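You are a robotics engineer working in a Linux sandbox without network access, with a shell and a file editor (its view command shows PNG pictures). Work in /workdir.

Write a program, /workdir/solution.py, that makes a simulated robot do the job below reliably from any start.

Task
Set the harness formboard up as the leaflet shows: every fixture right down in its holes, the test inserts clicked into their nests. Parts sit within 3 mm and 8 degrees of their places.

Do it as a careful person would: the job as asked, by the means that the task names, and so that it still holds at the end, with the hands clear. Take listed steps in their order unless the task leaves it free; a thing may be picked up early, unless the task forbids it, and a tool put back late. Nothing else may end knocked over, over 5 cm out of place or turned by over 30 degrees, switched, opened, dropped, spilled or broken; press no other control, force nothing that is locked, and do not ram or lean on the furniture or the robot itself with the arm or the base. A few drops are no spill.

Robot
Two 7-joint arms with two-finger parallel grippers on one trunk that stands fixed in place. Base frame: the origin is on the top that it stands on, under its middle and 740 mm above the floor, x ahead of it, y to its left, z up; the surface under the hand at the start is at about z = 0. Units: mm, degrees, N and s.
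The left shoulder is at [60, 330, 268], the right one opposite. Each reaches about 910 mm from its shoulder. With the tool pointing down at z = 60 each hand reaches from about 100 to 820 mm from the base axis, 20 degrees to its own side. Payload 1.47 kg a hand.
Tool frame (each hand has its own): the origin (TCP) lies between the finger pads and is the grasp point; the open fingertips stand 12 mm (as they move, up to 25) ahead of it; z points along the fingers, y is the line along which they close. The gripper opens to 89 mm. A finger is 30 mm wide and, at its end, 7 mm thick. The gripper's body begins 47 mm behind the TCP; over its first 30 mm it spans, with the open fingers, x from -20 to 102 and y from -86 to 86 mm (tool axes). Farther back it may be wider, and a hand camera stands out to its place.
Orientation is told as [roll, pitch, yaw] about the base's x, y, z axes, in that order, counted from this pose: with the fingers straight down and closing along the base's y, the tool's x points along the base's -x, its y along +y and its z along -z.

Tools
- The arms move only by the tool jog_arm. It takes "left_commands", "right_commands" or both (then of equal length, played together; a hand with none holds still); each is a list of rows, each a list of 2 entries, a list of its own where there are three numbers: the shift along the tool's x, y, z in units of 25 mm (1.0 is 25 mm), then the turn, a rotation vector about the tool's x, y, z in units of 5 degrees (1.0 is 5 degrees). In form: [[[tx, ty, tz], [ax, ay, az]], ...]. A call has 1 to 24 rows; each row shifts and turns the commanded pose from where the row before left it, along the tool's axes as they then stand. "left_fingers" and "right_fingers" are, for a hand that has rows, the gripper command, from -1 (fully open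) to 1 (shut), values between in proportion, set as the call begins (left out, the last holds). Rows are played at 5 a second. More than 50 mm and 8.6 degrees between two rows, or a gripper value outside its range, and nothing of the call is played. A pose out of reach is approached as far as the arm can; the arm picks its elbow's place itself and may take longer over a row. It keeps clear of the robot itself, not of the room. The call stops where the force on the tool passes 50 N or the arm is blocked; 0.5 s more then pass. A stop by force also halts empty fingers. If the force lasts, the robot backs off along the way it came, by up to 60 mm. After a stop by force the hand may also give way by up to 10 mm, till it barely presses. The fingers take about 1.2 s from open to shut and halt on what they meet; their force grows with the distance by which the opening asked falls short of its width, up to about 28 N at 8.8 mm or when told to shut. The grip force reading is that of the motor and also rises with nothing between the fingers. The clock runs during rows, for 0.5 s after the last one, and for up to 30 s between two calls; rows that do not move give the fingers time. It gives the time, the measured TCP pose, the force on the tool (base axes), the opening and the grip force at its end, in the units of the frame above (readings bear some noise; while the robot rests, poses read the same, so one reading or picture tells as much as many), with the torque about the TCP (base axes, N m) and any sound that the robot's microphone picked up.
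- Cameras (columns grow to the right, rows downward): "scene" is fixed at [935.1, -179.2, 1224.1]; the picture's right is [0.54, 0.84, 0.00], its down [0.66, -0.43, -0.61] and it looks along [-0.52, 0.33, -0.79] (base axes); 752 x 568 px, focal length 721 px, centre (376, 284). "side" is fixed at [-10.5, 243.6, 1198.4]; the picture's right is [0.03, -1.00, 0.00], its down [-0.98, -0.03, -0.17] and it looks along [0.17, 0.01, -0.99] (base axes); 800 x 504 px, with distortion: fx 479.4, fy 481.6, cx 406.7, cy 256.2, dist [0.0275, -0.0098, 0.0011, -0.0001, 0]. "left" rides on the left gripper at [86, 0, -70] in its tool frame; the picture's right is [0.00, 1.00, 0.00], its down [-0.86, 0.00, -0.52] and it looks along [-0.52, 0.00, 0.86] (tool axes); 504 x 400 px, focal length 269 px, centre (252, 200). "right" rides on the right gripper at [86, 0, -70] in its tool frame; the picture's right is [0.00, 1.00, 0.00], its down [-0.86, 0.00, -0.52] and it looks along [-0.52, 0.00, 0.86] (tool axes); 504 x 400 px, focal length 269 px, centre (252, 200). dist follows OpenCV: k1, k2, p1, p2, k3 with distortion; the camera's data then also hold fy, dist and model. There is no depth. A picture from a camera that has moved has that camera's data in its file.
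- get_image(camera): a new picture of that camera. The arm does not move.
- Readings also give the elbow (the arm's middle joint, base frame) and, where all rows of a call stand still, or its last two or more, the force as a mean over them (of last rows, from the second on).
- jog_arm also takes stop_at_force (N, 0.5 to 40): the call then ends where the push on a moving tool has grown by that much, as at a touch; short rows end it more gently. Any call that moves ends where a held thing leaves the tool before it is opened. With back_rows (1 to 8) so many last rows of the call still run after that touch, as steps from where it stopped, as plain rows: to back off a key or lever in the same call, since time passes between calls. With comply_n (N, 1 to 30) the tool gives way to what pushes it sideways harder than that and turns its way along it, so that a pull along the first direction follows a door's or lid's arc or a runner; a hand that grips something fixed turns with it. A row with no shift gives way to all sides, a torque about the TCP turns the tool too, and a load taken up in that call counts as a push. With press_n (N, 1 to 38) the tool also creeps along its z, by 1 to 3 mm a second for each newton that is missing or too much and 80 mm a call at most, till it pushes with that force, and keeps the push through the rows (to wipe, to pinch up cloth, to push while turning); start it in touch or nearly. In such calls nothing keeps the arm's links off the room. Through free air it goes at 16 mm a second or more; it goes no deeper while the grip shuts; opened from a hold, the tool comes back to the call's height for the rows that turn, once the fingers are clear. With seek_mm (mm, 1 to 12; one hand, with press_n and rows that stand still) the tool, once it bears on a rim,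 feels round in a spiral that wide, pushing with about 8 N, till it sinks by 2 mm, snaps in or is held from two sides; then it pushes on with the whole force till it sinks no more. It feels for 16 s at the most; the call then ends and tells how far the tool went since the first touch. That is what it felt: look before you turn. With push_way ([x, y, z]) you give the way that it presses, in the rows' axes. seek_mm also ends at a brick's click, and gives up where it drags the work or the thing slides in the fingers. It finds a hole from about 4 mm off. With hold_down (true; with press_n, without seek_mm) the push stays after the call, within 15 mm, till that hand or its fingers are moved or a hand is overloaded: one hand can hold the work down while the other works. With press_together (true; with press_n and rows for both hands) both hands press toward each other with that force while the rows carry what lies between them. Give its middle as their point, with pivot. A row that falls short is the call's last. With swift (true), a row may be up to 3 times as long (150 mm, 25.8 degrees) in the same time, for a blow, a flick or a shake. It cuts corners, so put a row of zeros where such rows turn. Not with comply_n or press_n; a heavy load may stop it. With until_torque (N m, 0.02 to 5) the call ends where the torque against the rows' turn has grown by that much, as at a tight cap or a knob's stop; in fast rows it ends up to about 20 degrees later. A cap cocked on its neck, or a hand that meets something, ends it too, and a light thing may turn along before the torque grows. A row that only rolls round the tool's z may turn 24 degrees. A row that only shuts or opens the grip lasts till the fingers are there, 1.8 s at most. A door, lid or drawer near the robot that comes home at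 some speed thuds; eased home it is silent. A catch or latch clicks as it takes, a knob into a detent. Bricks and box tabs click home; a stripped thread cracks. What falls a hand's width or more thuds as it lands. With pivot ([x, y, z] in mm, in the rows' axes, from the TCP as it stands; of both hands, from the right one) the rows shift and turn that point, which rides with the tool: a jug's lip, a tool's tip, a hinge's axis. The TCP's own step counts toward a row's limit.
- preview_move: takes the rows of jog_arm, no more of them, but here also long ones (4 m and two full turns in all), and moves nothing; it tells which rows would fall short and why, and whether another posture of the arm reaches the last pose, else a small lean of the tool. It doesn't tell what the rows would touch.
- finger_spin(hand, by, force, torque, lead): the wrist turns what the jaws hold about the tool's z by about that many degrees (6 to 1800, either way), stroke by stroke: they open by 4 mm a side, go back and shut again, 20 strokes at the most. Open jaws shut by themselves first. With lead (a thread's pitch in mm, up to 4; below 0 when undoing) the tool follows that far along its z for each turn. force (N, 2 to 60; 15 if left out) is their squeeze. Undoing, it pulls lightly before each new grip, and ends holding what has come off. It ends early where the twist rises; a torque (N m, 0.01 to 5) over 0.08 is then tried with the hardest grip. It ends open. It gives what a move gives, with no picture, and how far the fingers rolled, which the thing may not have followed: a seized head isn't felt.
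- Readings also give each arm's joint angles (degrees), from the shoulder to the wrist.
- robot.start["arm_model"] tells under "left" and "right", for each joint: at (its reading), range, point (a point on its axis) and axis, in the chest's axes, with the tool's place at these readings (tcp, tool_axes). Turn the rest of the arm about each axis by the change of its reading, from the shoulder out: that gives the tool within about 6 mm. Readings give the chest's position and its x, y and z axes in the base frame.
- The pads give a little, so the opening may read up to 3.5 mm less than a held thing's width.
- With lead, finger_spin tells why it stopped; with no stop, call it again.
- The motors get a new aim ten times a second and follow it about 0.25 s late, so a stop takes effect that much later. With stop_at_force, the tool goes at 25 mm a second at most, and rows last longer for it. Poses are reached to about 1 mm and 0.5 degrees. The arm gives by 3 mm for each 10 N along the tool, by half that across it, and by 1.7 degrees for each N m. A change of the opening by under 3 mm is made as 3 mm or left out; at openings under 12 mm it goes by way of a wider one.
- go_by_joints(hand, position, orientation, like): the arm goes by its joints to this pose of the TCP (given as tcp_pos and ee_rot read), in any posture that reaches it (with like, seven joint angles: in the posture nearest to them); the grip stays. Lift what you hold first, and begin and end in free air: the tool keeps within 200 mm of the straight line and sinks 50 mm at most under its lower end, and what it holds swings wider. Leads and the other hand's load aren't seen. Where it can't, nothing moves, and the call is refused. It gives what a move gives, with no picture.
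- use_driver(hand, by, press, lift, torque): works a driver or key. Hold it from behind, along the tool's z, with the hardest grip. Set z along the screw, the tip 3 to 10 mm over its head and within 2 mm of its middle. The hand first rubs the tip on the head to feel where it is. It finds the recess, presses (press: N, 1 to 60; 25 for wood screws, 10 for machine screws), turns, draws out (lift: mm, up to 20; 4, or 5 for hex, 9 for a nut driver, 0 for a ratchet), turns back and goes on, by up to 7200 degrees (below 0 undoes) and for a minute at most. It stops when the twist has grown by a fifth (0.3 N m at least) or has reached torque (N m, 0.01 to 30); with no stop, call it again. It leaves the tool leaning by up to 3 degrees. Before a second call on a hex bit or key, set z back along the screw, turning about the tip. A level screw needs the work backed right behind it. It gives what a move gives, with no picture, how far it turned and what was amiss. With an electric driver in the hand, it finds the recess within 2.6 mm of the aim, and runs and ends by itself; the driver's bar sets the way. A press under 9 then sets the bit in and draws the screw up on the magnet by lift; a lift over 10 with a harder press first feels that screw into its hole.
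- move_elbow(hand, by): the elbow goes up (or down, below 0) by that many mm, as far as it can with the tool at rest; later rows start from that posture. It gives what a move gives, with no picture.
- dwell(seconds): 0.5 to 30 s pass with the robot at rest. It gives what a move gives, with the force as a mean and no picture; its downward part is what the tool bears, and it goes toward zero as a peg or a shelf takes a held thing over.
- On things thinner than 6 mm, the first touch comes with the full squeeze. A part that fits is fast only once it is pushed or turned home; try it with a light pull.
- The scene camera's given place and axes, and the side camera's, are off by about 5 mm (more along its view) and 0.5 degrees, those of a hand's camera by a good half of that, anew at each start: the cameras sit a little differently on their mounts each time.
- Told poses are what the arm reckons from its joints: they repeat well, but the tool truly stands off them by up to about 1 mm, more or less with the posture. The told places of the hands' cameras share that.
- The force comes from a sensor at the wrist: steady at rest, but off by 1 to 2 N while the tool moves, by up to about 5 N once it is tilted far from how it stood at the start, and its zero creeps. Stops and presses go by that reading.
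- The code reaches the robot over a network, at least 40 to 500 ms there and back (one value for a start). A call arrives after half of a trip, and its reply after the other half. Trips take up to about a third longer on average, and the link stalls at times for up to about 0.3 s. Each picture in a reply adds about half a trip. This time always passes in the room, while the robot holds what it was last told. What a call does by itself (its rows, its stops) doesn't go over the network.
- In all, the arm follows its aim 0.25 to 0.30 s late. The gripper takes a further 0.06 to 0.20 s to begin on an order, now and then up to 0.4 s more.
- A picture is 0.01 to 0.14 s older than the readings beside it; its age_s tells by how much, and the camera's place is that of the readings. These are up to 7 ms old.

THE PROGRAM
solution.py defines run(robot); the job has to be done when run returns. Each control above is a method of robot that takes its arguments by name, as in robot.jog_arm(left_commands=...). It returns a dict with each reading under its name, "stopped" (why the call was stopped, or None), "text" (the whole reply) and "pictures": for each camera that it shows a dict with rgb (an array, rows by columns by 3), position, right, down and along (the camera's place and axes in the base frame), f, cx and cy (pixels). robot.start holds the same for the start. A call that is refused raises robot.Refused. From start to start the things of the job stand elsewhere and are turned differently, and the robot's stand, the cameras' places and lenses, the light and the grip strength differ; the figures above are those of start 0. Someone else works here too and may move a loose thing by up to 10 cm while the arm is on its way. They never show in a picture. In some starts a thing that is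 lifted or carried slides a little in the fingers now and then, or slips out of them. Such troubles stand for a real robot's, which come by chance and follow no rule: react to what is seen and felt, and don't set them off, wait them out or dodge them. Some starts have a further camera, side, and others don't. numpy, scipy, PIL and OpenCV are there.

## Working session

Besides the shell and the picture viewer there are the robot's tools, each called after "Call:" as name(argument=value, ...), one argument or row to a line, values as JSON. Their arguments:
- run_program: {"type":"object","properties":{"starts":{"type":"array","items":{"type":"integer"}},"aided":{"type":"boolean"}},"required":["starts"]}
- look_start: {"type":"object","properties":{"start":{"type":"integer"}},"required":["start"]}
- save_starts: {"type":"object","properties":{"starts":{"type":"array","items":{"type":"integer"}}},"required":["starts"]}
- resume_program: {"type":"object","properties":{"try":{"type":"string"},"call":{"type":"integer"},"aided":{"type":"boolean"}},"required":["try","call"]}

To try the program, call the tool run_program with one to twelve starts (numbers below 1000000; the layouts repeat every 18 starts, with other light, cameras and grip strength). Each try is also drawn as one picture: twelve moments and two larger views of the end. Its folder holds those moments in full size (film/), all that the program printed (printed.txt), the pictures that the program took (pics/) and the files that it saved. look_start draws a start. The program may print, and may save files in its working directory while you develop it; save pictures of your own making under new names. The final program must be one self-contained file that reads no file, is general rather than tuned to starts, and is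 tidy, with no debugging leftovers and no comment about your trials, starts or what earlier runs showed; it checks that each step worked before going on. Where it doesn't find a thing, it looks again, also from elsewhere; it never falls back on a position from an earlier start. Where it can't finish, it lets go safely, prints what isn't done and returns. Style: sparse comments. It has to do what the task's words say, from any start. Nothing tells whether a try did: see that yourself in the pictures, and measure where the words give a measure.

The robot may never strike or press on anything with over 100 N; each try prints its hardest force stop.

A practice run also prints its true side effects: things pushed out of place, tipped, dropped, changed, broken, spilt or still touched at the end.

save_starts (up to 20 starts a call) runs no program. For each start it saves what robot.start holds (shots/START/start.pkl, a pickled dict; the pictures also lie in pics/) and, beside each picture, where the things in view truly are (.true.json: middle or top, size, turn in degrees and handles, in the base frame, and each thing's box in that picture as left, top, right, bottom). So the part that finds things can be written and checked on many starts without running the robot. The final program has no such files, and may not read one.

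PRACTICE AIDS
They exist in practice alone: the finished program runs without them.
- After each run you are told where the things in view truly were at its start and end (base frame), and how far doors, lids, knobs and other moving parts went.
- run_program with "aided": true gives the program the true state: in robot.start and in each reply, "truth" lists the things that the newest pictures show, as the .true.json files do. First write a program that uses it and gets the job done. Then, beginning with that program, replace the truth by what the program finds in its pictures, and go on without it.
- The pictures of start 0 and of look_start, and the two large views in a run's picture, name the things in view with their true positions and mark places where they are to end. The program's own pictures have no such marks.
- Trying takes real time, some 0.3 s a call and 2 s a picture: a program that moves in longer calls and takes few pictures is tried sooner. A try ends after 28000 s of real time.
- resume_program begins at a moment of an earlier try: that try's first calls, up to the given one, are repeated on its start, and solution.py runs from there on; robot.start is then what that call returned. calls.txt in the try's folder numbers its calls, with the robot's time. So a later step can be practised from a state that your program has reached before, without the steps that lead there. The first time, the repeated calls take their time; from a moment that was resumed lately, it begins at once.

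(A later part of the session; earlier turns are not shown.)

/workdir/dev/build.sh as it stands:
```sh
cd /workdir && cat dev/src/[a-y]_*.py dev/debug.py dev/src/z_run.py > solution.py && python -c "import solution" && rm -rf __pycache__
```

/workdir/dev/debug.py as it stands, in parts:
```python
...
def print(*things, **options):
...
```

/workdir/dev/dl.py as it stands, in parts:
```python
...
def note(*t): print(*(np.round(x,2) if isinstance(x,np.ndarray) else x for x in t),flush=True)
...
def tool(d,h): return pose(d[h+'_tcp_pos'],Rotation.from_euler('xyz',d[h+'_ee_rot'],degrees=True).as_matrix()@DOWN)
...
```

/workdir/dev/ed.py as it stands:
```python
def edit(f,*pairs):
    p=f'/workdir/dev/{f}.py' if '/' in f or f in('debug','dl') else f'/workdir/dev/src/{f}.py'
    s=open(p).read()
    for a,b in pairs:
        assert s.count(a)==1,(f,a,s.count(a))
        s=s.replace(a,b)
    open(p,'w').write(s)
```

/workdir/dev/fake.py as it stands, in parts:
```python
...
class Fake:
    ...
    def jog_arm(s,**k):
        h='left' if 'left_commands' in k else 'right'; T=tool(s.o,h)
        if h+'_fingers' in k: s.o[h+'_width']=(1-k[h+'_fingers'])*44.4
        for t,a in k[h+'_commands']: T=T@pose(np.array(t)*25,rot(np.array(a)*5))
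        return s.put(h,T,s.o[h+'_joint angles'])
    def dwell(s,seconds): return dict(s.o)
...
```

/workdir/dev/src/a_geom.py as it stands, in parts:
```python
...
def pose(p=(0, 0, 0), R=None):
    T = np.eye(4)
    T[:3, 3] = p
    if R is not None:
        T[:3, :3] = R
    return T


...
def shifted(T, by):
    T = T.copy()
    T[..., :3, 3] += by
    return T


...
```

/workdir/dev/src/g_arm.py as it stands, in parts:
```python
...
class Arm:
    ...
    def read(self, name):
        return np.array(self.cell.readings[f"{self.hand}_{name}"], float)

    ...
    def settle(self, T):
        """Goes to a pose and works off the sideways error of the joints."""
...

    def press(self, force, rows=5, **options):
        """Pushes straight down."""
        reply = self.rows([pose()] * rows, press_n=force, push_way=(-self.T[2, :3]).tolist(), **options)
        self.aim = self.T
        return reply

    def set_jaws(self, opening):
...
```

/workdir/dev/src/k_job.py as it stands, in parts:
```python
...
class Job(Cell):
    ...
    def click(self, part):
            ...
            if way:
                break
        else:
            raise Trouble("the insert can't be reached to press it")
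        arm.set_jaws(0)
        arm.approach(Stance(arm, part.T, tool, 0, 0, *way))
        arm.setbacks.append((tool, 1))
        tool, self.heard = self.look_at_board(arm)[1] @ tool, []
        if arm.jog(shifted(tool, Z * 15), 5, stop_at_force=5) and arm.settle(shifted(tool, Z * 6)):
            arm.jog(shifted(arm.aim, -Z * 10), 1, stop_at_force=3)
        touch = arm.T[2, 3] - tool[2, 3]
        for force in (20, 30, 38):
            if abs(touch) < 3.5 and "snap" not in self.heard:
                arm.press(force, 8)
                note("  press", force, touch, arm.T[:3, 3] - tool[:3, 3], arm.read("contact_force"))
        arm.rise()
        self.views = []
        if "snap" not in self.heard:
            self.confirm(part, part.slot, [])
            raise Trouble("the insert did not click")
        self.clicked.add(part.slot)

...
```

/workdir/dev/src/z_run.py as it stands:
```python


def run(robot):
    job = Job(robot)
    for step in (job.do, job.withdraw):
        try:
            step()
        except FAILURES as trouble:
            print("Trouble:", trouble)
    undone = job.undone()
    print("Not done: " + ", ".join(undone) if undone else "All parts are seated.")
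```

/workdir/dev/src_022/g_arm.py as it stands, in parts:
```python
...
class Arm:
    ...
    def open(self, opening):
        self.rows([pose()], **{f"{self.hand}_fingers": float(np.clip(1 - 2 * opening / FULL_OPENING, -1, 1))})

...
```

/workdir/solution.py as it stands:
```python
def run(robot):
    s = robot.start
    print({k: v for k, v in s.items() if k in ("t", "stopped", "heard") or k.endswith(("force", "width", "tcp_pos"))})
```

View /workdir/dev/v/a.png

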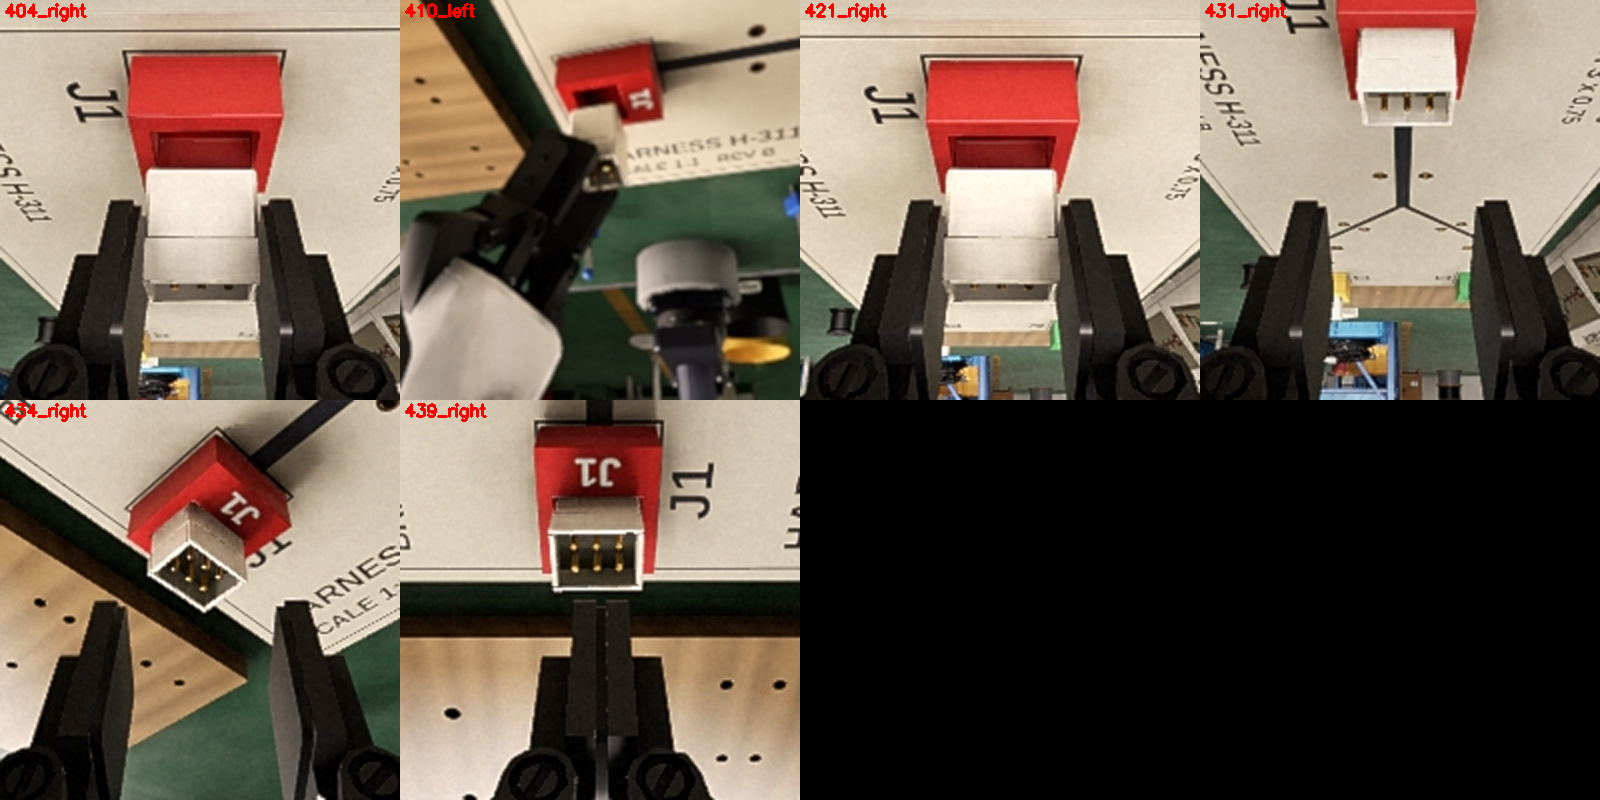

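Call:
resume_program(
  try="023_start63",
  call=401,
)

```text
start 63: the program ran to its end; ended at 663 s after 0 calls; force stops 1, the hardest at 74 N; side effects: hb insert2 is still touched; picture: runs/029_start63/film.png
truly, at the start (base frame, mm): orange routing fork middle [344.0, 330.0, 32.0], turned -148.0 degrees; orange routing fork middle [508.0, 163.0, 32.0], turned -100.0 degrees; blue routing fork middle [453.0, 149.0, 32.0], turned -160.0 degrees; blue routing fork middle [127.0, -110.0, 32.0], turned 143.0 degrees; blue routing fork middle [74.0, 140.0, 32.0], turned 65.0 degrees; blue routing fork middle [129.0, 76.0, 32.0], turned 14.0 degrees; corner post middle [616.0, 74.0, 29.0], turned 116.0 degrees; corner sleeve middle [188.0, -599.0, 13.0], turned -111.0 degrees; corner post middle [452.0, 90.0, 29.0], turned 32.0 degrees; corner sleeve middle [157.0, -468.0, 13.0], turned 98.0 degrees; red connector nest middle [462.0, -582.0, 15.0], turned 65.0 degrees; green connector nest middle [240.0, -525.0, 20.0], turned -90.0 degrees; yellow connector nest middle [295.0, -525.0, 20.0], turned -90.0 degrees; test insert middle [362.0, -688.0, 14.0], turned -30.0 degrees; test insert middle [239.0, -690.0, 11.0], turned 138.0 degrees; test insert middle [280.0, -602.0, 27.0], turned 32.0 degrees
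truly, at the end (base frame, mm): orange routing fork middle [344.0, 330.0, 32.0], turned -148.0 degrees; orange routing fork middle [508.0, 163.0, 32.0], turned -100.0 degrees; blue routing fork middle [453.0, 149.0, 32.0], turned -160.0 degrees; blue routing fork middle [127.0, -110.0, 32.0], turned 143.0 degrees; blue routing fork middle [74.0, 140.0, 32.0], turned 65.0 degrees; blue routing fork middle [129.0, 76.0, 32.0], turned 14.0 degrees; corner post middle [616.0, 74.0, 29.0], turned 116.0 degrees; corner sleeve middle [188.0, -599.0, 13.0], turned -111.0 degrees; corner post middle [452.0, 90.0, 29.0], turned 32.0 degrees; corner sleeve middle [157.0, -468.0, 13.0], turned 98.0 degrees; red connector nest middle [325.0, 0.0, 32.0], turned 90.0 degrees; green connector nest middle [400.0, -403.0, 32.0], turned -90.0 degrees; yellow connector nest middle [250.0, -403.0, 32.0], turned -90.0 degrees; test insert middle [250.0, -408.0, 52.0], turned -90.0 degrees; test insert middle [239.0, -690.0, 11.0], turned 138.0 degrees; test insert middle [325.0, 5.0, 52.0], turned 90.0 degrees
{'stopped': 'stopped in row 3 (right hand): the force on the tool passed its limit at 74 N (the readings are from after the stop); the commanded pose is now the measured one', 't': 663.0, 'left_tcp_pos': [-318.5, 648.7, 351.2], 'left_contact_force': [0.4, 0.3, -0.2], 'left_mean force': [0.27, 0.26, -0.23], 'left_width': 88.9, 'left_grip_force': 0.1, 'right_tcp_pos': [326.8, 7.2, 91.4], 'right_contact_force': [0.2, -0.2, 0.3], 'right_mean force': [-4.68, -6.87, 22.62], 'right_width': 0.0, 'right_grip_force': 22.1, 'heard': 'snap'}
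```

```bash
cd /workdir; for r in runs/02[12]_start*; do grep -h "  press" $r/log.txt | sed "s/^\[[^]]*\] *press/${r#*start}/" ; done | head -112 | paste - - | column -t -s$'\t' | cut -c1-170
```

```text
bash: column: command not found
```

```bash
cd /workdir; for r in runs/02[12]_start*; do grep -h "  press" $r/log.txt | sed "s/^\[[^]]*\] *press/${r#*start}/; s/  */ /g" ; done | paste - - | cut -c1-150
```

```text
19 20 0.72 [ 0.17 0.47 -0.68] [-5.1 -7.1 20.8]	19 20 1.1 [ 2.08 -0.08 0.7 ] [-8.5 1.6 22.4]
19 30 1.1 [ 1.28 -0.18 -0.5 ] [-12.1 1.9 28.3]	19 20 0.82 [ 0.05 -1.51 -0.28] [-7.6 8. 20.8]
22 20 2.13 [0.34 0.41 0.73] [-4.7 -7.5 20.1]	22 20 1.49 [ 1.25 -0.5 0.19] [-5.2 5.1 19.7]
22 20 2.06 [ 1.24 -0.35 0.86] [-6.2 1.7 19. ]	25 20 0.98 [ 0.97 -0.87 0.48] [-0.9 10.1 19.6]
25 30 0.98 [ 0.97 -0.57 -0.32] [-3.1 16.1 29.4]	25 20 1.43 [0.83 0.79 0.13] [-8.2 -0.4 19.4]
25 20 1.2 [0.66 0.73 0. ] [-3.9 -7.4 20.8]	30 20 1.57 [ 0.08 -0.38 0.47] [-4.9 9.8 20.1]
30 20 1.67 [1.76 0.48 1.47] [-7.4 0.9 20.1]	30 30 1.67 [1.06 0.38 0.47] [-14.1 -1.9 31.3]
30 20 1.72 [ 1.11 -1.64 0.32] [-6.8 7.3 19.9]	33 20 0.92 [ 1.94 -0.84 0.32] [-5.2 3.3 20.5]
33 30 0.92 [ 1.24 -0.94 -0.28] [-11.5 7.7 30.9]	33 20 0.71 [0.49 1.39 0.61] [-2.3 -8.3 18.8]
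33 30 0.71 [ 0.39 1.19 -0.59] [ -4.7 -13.2 29.3]	33 20 1.25 [ 1.11 0.34 -0.05] [-4.3 -5.8 19.1]
36 20 2.64 [ 0.41 -1.1 1.04] [-4.7 8. 22.1]	36 20 2.54 [1.43 0.53 2.44] [-5.4 -3.9 19.4]
36 30 2.54 [1.03 0.43 1.44] [-11.6 -6.9 28.7]	36 20 3.06 [ 0.35 -0.74 2.66] [-6.6 5.1 19.8]
36 30 3.06 [-0.25 -0.54 1.96] [-11.6 9.3 30.1]	44 20 1.28 [ 1.03 -1.37 0.88] [-2.1 6.2 19.3]
44 30 1.28 [ 1.03 -1.07 0.28] [-5.3 11.2 29.9]	44 20 1.04 [ 0.69 0.35 -0.16] [-6.6 0.1 17.7]
44 20 0.75 [ 1.32 -0.92 0.85] [-5. 5.4 20.7]	44 30 0.75 [ 0.82 -0.62 -0.35] [-10.5 9.6 29.8]
46 20 1.12 [1.29 0.9 0.92] [-4.7 -7.2 21.5]	46 30 1.12 [ 0.79 0.6 -0.18] [ -7.4 -10.3 29.3]
46 20 1.42 [ 1.46 -0.84 1.12] [-4.7 3.2 20. ]	46 30 1.42 [ 1.26 -0.54 0.22] [-10.7 6. 31.6]
46 20 0.46 [ 0.78 -0.61 -1.14] [-6. 3.7 19.3]	47 20 1.73 [ 1.08 -0.69 1.43] [-4.8 8.1 20.5]
47 30 1.73 [ 0.68 -0.29 0.43] [-8.7 13.2 29.5]	47 20 1.22 [ 0.99 1.62 -0.08] [-4. -8.8 20.3]
47 20 1.21 [1.09 0.98 0.71] [-5.7 -2.5 17.8]	47 30 1.21 [ 0.69 0.98 -0.29] [-9.9 -6. 28.8]
49 20 1.85 [0.78 0.43 1.65] [-4. -7.7 21.5]	49 30 1.85 [0.48 0.03 0.45] [ -7.5 -11.8 30. ]
49 20 1.71 [ 1.82 -0.27 1.41] [-5. 0. 18.1]	49 30 1.71 [ 1.52 -0.57 0.31] [-11.4 1.8 29. ]
49 20 1.22 [ 1.46 -0.12 1.02] [-5.2 0.2 19.3]	49 30 1.22 [ 0.86 -0.02 -0.28] [-12. 2.9 32.4]
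50 20 1.47 [1.88 1.12 1.37] [-4.3 -6. 20.3]	50 30 1.47 [1.18 0.62 0.27] [ -9.2 -11.7 30.7]
50 20 1.28 [ 1.12 -0.97 -0.02] [-7.4 1.8 20.6]	50 20 1.45 [ 1.42 -0.55 0.95] [-6.1 2.3 19.6]
50 30 1.45 [ 0.92 -0.45 -0.45] [-11.5 4.9 29.8]	51 20 1.09 [1.19 1.83 0.69] [-3.7 -7.7 21.2]
51 30 1.09 [ 0.79 1.33 -0.41] [ -6.8 -13.7 31. ]	51 20 0.95 [2.03 0.85 0.55] [-5.4 -5.1 21.1]
51 30 0.95 [ 1.53 0.45 -0.25] [-8.4 -7. 28.9]	51 20 0.81 [ 0.93 -1.13 0.41] [-7.2 3.1 21.4]
51 30 0.81 [ 0.43 -0.83 -0.49] [-10.7 7.6 30.8]	52 20 1.74 [1.35 0.47 1.44] [-3.1 -8.9 20.3]
52 30 1.74 [1.15 0.17 0.44] [ -6.5 -13.3 30.9]	52 20 1.64 [1.53 0.61 0.44] [-7.6 -4.5 20. ]
52 20 1.38 [ 2.37 -0.22 1.18] [-6.9 -0.5 22. ]	52 30 1.38 [ 1.87 -0.02 0.08] [-12. 1.6 29. ]
53 20 1.38 [ 0.85 -0.92 1.08] [-6.5 7.8 20.5]	53 30 1.38 [ 0.25 -0.72 0.08] [-10.6 12.9 29.7]
53 20 1.39 [1.35 0.96 1.19] [-4.3 -6.2 19.4]	53 30 1.39 [1.35 0.46 0.19] [ -8. -10. 30.2]
53 20 0.78 [2.11 0.36 0.48] [-7.1 -0.7 21.1]	53 30 0.78 [ 1.31 0.46 -0.62] [-12.8 1.7 30.5]
54 20 2.11 [1.65 0.89 1.61] [-3.5 -5. 19.9]	54 30 2.11 [1.25 0.59 0.81] [ -6.9 -10.5 29.7]
54 20 1.24 [2.13 0.76 0.84] [-5.9 -2.5 18.9]	54 30 1.24 [ 1.33 0.56 -0.36] [-11.8 -6.2 31.7]
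54 20 1.38 [ 1.07 -0.45 0.88] [-1.2 9.3 19.1]	54 30 1.38 [ 0.77 -0.05 -0.12] [-6.8 14.1 30.6]
55 20 0.63 [ 0.6 0.78 -0.87] [-5.2 -5.3 20.4]	55 20 1.0 [1.99 0.03 0.6 ] [-7.4 -0.2 19.8]
55 30 1.0 [ 1.59 0.23 -0.4 ] [-13.4 0.2 29.7]	55 20 1.29 [ 0.89 -0.46 -0.11] [-7.1 7. 20.2]
56 20 1.17 [ 1.05 1.13 -0.33] [-3. -6.9 19.9]	56 20 1.38 [1.07 0.4 0.18] [-5.7 -4.8 19.9]
56 20 1.55 [ 1.43 -0.19 0.25] [-6.9 2.5 20.9]	57 20 0.79 [1.22 0.3 0.69] [-5.3 -3.7 18.6]
57 30 0.79 [ 0.62 0.3 -0.41] [-11.9 -4.6 29.2]	57 20 1.31 [-0.08 0.52 1.01] [-3.3 -8. 20.4]
57 30 1.31 [-0.58 0.22 -0.09] [ -6.3 -13.7 29.9]	57 20 1.34 [-0.09 0.26 -0.06] [-6.2 -7.7 20.2]
58 20 1.09 [ 0.17 1.17 -0.01] [-5.4 -6.2 19.9]	58 20 0.52 [ 1.21 -1.2 -0.08] [-4.5 3.8 21.3]
58 30 0.52 [ 0.71 -0.7 -0.88] [-9.3 6.2 29.1]	58 20 1.06 [ 1.31 -0.97 -0.14] [-6.7 2.4 19.8]
59 20 -0.41 [ 0.7 -0.57 -0.81] [-5.7 4.1 20. ]	59 30 -0.41 [ 0.2 -0.57 -1.91] [-11.1 7. 30.3]
59 20 1.99 [ 1.91 -0.23 0.49] [-5.7 5.2 20.3]	59 20 1.88 [1.61 1.38 1.48] [-3.7 -7.2 20.9]
59 30 1.88 [0.91 0.88 0.68] [ -8.9 -10.5 31.5]	60 20 1.04 [-0.03 0.41 -0.16] [-9.5 -1. 20.5]
60 20 0.56 [ 0.89 -0.07 -0.94] [-7.5 0.6 20.3]	60 20 1.0 [1.34 2.21 0.6 ] [-3.5 -6.6 21. ]
60 30 1.0 [1.74 2.41 0.5 ] [ -5.9 -10.5 28.7]	60 38 1.0 [ 0.94 2.21 -0.2 ] [ -9.2 -15.2 38.8]
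61 20 1.83 [ 0.95 -1.24 1.43] [-2.6 9.4 20.1]	61 30 1.83 [ 0.85 -1.04 0.43] [-4.6 16.6 30.7]
61 20 0.87 [ 1.37 0.43 -0.33] [-6.9 -3.9 19.8]	61 20 1.21 [ 0.19 0.68 -0.19] [ -4.5 -10.6 21.3]
62 20 1.73 [1.84 0.49 1.03] [-6.4 -1. 21. ]	62 30 1.73 [1.24 0.59 0.33] [-13.1 -4.6 31.2]
62 20 1.28 [ 0.84 -0.07 -0.02] [-5.9 9.4 22. ]	62 20 1.64 [ 1.51 -0.35 1.24] [-5.5 6.7 20.6]
62 30 1.64 [1.11 0.05 0.24] [-10.7 11.1 29.7]	
```

```bash
cd /workdir; grep -l "passed its limit" runs/*/log.txt; grep -h -B1 -A1 "passed its limit" runs/01[5-9]*/log.txt runs/02*/log.txt | cut -c1-170; cat > dev/probe2.py <<'EOF'
import numpy as np
from scipy.spatial.transform import Rotation
DOWN = np.diag([-1.0, 1.0, -1.0])
def run(robot):
    s = dict(robot.start)
    R = Rotation.from_euler("xyz", s["right_ee_rot"], degrees=True).as_matrix() @ DOWN
    def show(tag, r):
        print(tag, r["t"], r["right_tcp_pos"], r["right_ee_rot"], r["right_contact_force"], r.get("right_mean force"), r["right_wrist_torque"], r.get("heard"), (r.get("stopped") or "")[:100])
        return r
    def press(force, n=8, shift=(0, 0, 0), **o):
        rows = [[(np.array(shift) @ R / 25 / n).tolist(), [0, 0, 0]]] * n
        return show(f"press {force}", robot.jog_arm(right_commands=rows, press_n=force, push_way=(-R[2]).tolist(), **o))
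    show("start", s)
    #BODY
EOF
sed 's/#BODY/press(20); press(30); show("dwell", robot.dwell(seconds=0.5))/' dev/probe2.py > solution.py
```

```text
runs/021_start46/log.txt
[c683 p101 t1292 w1754]    + jog_arm {'stops so far': '1, the hardest at 50 N'}
[c683 p101 t1292 w1754]    * jog_arm stopped: stopped in row 1 (left hand): the force on the tool passed its limit at 50 N (the readings are from after the stop); the com
[c684 p101 t1293 w1755]    + dwell {'stops so far': '1, the hardest at 50 N'}
```

Call:
resume_program(
  try="023_start63",
  call=399,
)

```text
start 63: the program ran to its end; ended at 664 s after 3 calls; force stops 1, the hardest at 74 N; side effects: hb insert2 is still touched; picture: runs/030_start63/film.png
truly, at the start (base frame, mm): orange routing fork middle [344.0, 330.0, 32.0], turned -148.0 degrees; orange routing fork middle [508.0, 163.0, 32.0], turned -100.0 degrees; blue routing fork middle [453.0, 149.0, 32.0], turned -160.0 degrees; blue routing fork middle [127.0, -110.0, 32.0], turned 143.0 degrees; blue routing fork middle [74.0, 140.0, 32.0], turned 65.0 degrees; blue routing fork middle [129.0, 76.0, 32.0], turned 14.0 degrees; corner post middle [616.0, 74.0, 29.0], turned 116.0 degrees; corner sleeve middle [188.0, -599.0, 13.0], turned -111.0 degrees; corner post middle [452.0, 90.0, 29.0], turned 32.0 degrees; corner sleeve middle [157.0, -468.0, 13.0], turned 98.0 degrees; red connector nest middle [462.0, -582.0, 15.0], turned 65.0 degrees; green connector nest middle [240.0, -525.0, 20.0], turned -90.0 degrees; yellow connector nest middle [295.0, -525.0, 20.0], turned -90.0 degrees; test insert middle [362.0, -688.0, 14.0], turned -30.0 degrees; test insert middle [239.0, -690.0, 11.0], turned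 138.0 degrees; test insert middle [280.0, -602.0, 27.0], turned 32.0 degrees
truly, at the end (base frame, mm): orange routing fork middle [344.0, 330.0, 32.0], turned -148.0 degrees; orange routing fork middle [508.0, 163.0, 32.0], turned -100.0 degrees; blue routing fork middle [453.0, 149.0, 32.0], turned -160.0 degrees; blue routing fork middle [127.0, -110.0, 32.0], turned 143.0 degrees; blue routing fork middle [74.0, 140.0, 32.0], turned 65.0 degrees; blue routing fork middle [129.0, 76.0, 32.0], turned 14.0 degrees; corner post middle [616.0, 74.0, 29.0], turned 116.0 degrees; corner sleeve middle [188.0, -599.0, 13.0], turned -111.0 degrees; corner post middle [452.0, 90.0, 29.0], turned 32.0 degrees; corner sleeve middle [157.0, -468.0, 13.0], turned 98.0 degrees; red connector nest middle [325.0, 0.0, 32.0], turned 90.0 degrees; green connector nest middle [400.0, -403.0, 32.0], turned -90.0 degrees; yellow connector nest middle [250.0, -403.0, 32.0], turned -90.0 degrees; test insert middle [250.0, -408.0, 52.0], turned -90.0 degrees; test insert middle [239.0, -690.0, 11.0], turned 138.0 degrees; test insert middle [325.0, 5.0, 52.0], turned 90.0 degrees
start 659.9 [325.3, 5.2, 92.6] [0.0, 0.0, 90.1] [0.1, -0.6, 0.8] None [0.09, 0.01, -0.01] None stopped in row 6 (right hand): the force on the tool changed by as much as was asked; the commanded 
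press 20 662.1 [325.6, 6.1, 92.4] [-0.1, 0.1, 89.8] [-4.1, -7.8, 21.5] [-3.9, -6.26, 18.3] [-0.24, 0.19, -0.11] None 
press 30 663.0 [326.6, 7.1, 91.6] [0.0, 0.0, 90.1] [0.2, -0.2, 0.3] [-4.68, -6.87, 22.62] [0.07, 0.01, -0.01] snap stopped in row 3 (right hand): the force on the tool passed its limit at 74 N (the readings are from
dwell 664.1 [326.6, 7.1, 91.6] [0.0, 0.0, 90.1] [0.0, -0.3, 0.4] [0.03, -0.36, 0.64] [0.07, 0.0, -0.01] None
```

```bash
cd /workdir; sed 's/#BODY/next((f for f in (20, 22, 24, 26, 28, 30) if press(f).get("heard")), 0); show("dwell", robot.dwell(seconds=0.5))/' dev/probe2.py > solution.py
```

```text
(no output)
```

Call:
resume_program(
  try="023_start63",
  call=399,
)

```text
start 63: the program ran to its end; ended at 670 s after 5 calls; force stops 0; side effects: hb insert2 is still touched; picture: runs/031_start63/film.png
truly, at the start (base frame, mm): orange routing fork middle [344.0, 330.0, 32.0], turned -148.0 degrees; orange routing fork middle [508.0, 163.0, 32.0], turned -100.0 degrees; blue routing fork middle [453.0, 149.0, 32.0], turned -160.0 degrees; blue routing fork middle [127.0, -110.0, 32.0], turned 143.0 degrees; blue routing fork middle [74.0, 140.0, 32.0], turned 65.0 degrees; blue routing fork middle [129.0, 76.0, 32.0], turned 14.0 degrees; corner post middle [616.0, 74.0, 29.0], turned 116.0 degrees; corner sleeve middle [188.0, -599.0, 13.0], turned -111.0 degrees; corner post middle [452.0, 90.0, 29.0], turned 32.0 degrees; corner sleeve middle [157.0, -468.0, 13.0], turned 98.0 degrees; red connector nest middle [462.0, -582.0, 15.0], turned 65.0 degrees; green connector nest middle [240.0, -525.0, 20.0], turned -90.0 degrees; yellow connector nest middle [295.0, -525.0, 20.0], turned -90.0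 degrees; test insert middle [362.0, -688.0, 14.0], turned -30.0 degrees; test insert middle [239.0, -690.0, 11.0], turned 138.0 degrees; test insert middle [280.0, -602.0, 27.0], turned 32.0 degrees
truly, at the end (base frame, mm): orange routing fork middle [344.0, 330.0, 32.0], turned -148.0 degrees; orange routing fork middle [508.0, 163.0, 32.0], turned -100.0 degrees; blue routing fork middle [453.0, 149.0, 32.0], turned -160.0 degrees; blue routing fork middle [127.0, -110.0, 32.0], turned 143.0 degrees; blue routing fork middle [74.0, 140.0, 32.0], turned 65.0 degrees; blue routing fork middle [129.0, 76.0, 32.0], turned 14.0 degrees; corner post middle [616.0, 74.0, 29.0], turned 116.0 degrees; corner sleeve middle [188.0, -599.0, 13.0], turned -111.0 degrees; corner post middle [452.0, 90.0, 29.0], turned 32.0 degrees; corner sleeve middle [157.0, -468.0, 13.0], turned 98.0 degrees; red connector nest middle [325.0, 0.0, 32.0], turned 90.0 degrees; green connector nest middle [400.0, -403.0, 32.0], turned -90.0 degrees; yellow connector nest middle [250.0, -403.0, 32.0], turned -90.0 degrees; test insert middle [250.0, -408.0, 52.0], turned -90.0 degrees; test insert middle [239.0, -690.0, 11.0], turned 138.0 degrees; test insert middle [326.0, 5.0, 52.0], turned 90.0 degrees
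start 659.9 [325.3, 5.2, 92.6] [0.0, 0.0, 90.1] [0.1, -0.6, 0.8] None [0.09, 0.01, -0.01] None stopped in row 6 (right hand): the force on the tool changed by as much as was asked; the commanded 
press 20 662.1 [325.6, 6.1, 92.4] [-0.1, 0.1, 89.8] [-4.1, -7.8, 21.5] [-3.9, -6.26, 18.3] [-0.24, 0.19, -0.11] None 
press 22 664.3 [325.7, 6.2, 92.4] [0.0, 0.1, 89.8] [-5.6, -7.0, 21.7] [-4.93, -7.4, 21.82] [-0.24, 0.23, -0.15] None 
press 24 666.4 [325.8, 6.3, 92.3] [-0.1, 0.2, 89.7] [-4.8, -8.6, 23.8] [-4.95, -8.5, 23.79] [-0.3, 0.22, -0.14] None 
press 26 668.6 [325.5, 5.9, 91.4] [0.0, 0.2, 89.8] [-6.4, -10.4, 25.3] [-5.85, -9.7, 25.63] [-0.2, 0.23, -0.12] snap 
dwell 669.7 [325.5, 5.9, 91.4] [0.0, 0.2, 89.8] [-6.5, -10.4, 25.5] [-6.51, -10.32, 25.39] [-0.2, 0.22, -0.12] None
```

```bash
cd /workdir; cat > /tmp/body.txt <<'EOF'
    r = s
    for f in range(8, 39, 3):
        r = press(f, 4, np.array(r["right_contact_force"]) * [0.15, 0.15, 0], stop_at_force=12)
        if r.get("heard"): break
    show("dwell", robot.dwell(seconds=0.5))
EOF
cat dev/probe2.py /tmp/body.txt > solution.py
```

```text
(no output)
```

Call:
resume_program(
  try="023_start63",
  call=399,
)

```text
start 63: the program ran to its end; ended at 671 s after 8 calls; force stops 0; side effects: hb insert2 is still touched; picture: runs/032_start63/film.png
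truly, at the start (base frame, mm): orange routing fork middle [344.0, 330.0, 32.0], turned -148.0 degrees; orange routing fork middle [508.0, 163.0, 32.0], turned -100.0 degrees; blue routing fork middle [453.0, 149.0, 32.0], turned -160.0 degrees; blue routing fork middle [127.0, -110.0, 32.0], turned 143.0 degrees; blue routing fork middle [74.0, 140.0, 32.0], turned 65.0 degrees; blue routing fork middle [129.0, 76.0, 32.0], turned 14.0 degrees; corner post middle [616.0, 74.0, 29.0], turned 116.0 degrees; corner sleeve middle [188.0, -599.0, 13.0], turned -111.0 degrees; corner post middle [452.0, 90.0, 29.0], turned 32.0 degrees; corner sleeve middle [157.0, -468.0, 13.0], turned 98.0 degrees; red connector nest middle [462.0, -582.0, 15.0], turned 65.0 degrees; green connector nest middle [240.0, -525.0, 20.0], turned -90.0 degrees; yellow connector nest middle [295.0, -525.0, 20.0], turned -90.0 degrees; test insert middle [362.0, -688.0, 14.0], turned -30.0 degrees; test insert middle [239.0, -690.0, 11.0], turned 138.0 degrees; test insert middle [280.0, -602.0, 27.0], turned 32.0 degrees
truly, at the end (base frame, mm): orange routing fork middle [344.0, 330.0, 32.0], turned -148.0 degrees; orange routing fork middle [508.0, 163.0, 32.0], turned -100.0 degrees; blue routing fork middle [453.0, 149.0, 32.0], turned -160.0 degrees; blue routing fork middle [127.0, -110.0, 32.0], turned 143.0 degrees; blue routing fork middle [74.0, 140.0, 32.0], turned 65.0 degrees; blue routing fork middle [129.0, 76.0, 32.0], turned 14.0 degrees; corner post middle [616.0, 74.0, 29.0], turned 116.0 degrees; corner sleeve middle [188.0, -599.0, 13.0], turned -111.0 degrees; corner post middle [452.0, 90.0, 29.0], turned 32.0 degrees; corner sleeve middle [157.0, -468.0, 13.0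], turned 98.0 degrees; red connector nest middle [325.0, 0.0, 32.0], turned 90.0 degrees; green connector nest middle [400.0, -403.0, 32.0], turned -90.0 degrees; yellow connector nest middle [250.0, -403.0, 32.0], turned -90.0 degrees; test insert middle [250.0, -408.0, 52.0], turned -90.0 degrees; test insert middle [239.0, -690.0, 11.0], turned 138.0 degrees; test insert middle [325.0, 5.0, 52.0], turned 91.0 degrees
start 659.9 [325.3, 5.2, 92.6] [0.0, 0.0, 90.1] [0.1, -0.6, 0.8] None [0.09, 0.01, -0.01] None stopped in row 6 (right hand): the force on the tool changed by as much as was asked; the commanded 
press 8 661.3 [325.7, 5.6, 92.4] [0.0, 0.1, 90.0] [-2.1, -3.4, 9.2] [-1.82, -3.04, 8.05] [-0.06, 0.14, -0.06] None 
press 11 662.7 [325.5, 5.6, 92.4] [-0.2, 0.0, 89.9] [-0.6, -3.5, 10.6] None [-0.08, 0.09, -0.04] None 
press 14 664.0 [325.6, 5.7, 92.4] [-0.1, 0.0, 89.9] [-3.1, -4.4, 14.9] None [-0.13, 0.17, -0.08] None 
press 17 665.4 [325.6, 5.6, 92.3] [-0.2, -0.1, 90.0] [-2.9, -3.5, 16.1] None [-0.1, 0.17, -0.08] None 
press 20 666.8 [325.6, 5.5, 92.3] [-0.2, -0.2, 90.0] [-3.2, -3.2, 19.4] None [-0.14, 0.19, -0.08] None 
press 23 668.2 [325.6, 5.6, 92.2] [-0.3, -0.1, 89.9] [-3.0, -5.8, 23.5] None [-0.18, 0.19, -0.08] None 
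press 26 669.5 [325.2, 5.3, 91.3] [-0.4, -0.2, 89.9] [-3.8, -5.5, 25.4] None [-0.22, 0.18, -0.07] snap 
dwell 670.6 [325.2, 5.3, 91.3] [-0.4, -0.2, 89.9] [-3.8, -5.4, 25.5] [-3.85, -5.47, 25.44] [-0.22, 0.18, -0.07] None
```

```bash
cd /workdir; cat > /tmp/e4.py <<'EOF'
exec(open('/workdir/dev/ed.py').read())
edit('g_arm',('''    def press(self, force, rows=5, **options):
        """Pushes straight down."""
        reply = self.rows([pose()] * rows, press_n=force, push_way=(-self.T[2, :3]).tolist(), **options)
        self.aim = self.T
        return reply
''','''    def press(self, force, rows, aside=(0, 0, 0), **options):
        """Pushes straight down, while the aim may shift aside."""
        R = self.T[:3, :3]
        self.rows([pose(aside @ R / rows)] * rows, press_n=force, push_way=(-R[2]).tolist(), **options)
        self.aim = self.T
'''))
edit('k_job',('''        if arm.jog(shifted(tool, Z * 15), 5, stop_at_force=5) and arm.settle(shifted(tool, Z * 6)):
''','''        idle = arm.read("contact_force")
        if arm.jog(shifted(tool, Z * 15), 5, stop_at_force=5) and arm.settle(shifted(tool, Z * 6)):
'''),
('''        for force in (20, 30, 38):
            if abs(touch) < 3.5 and "snap" not in self.heard:
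                arm.press(force, 8)
                note("  press", force, touch, arm.T[:3, 3] - tool[:3, 3], arm.read("contact_force"))
''','''        # Small steps keep the snap gentle, and giving way sideways keeps the push straight.
        for force in range(8, 39, 3):
            if abs(touch) < 4 and "snap" not in self.heard:
                arm.press(force, 4, (arm.read("contact_force") - idle) * [0.2, 0.2, 0])
                note("  press", force, touch, arm.T[:3, 3] - tool[:3, 3], arm.read("contact_force"))
'''))
EOF
python /tmp/e4.py; sh dev/final.sh; sh dev/build.sh; grep -c "note(" solution.py; python -c "
import sys; sys.dont_write_bytecode=True
import solution as s; print(s.pose((0,0,0) @ s.DOWN / 2))"
```

```text
2157 lines; longest 120 ; suspicious: []
unused globals set()
unused methods set()
unread attributes set()
24
[[1. 0. 0. 0.]
 [0. 1. 0. 0.]
 [0. 0. 1. 0.]
 [0. 0. 0. 1.]]
```

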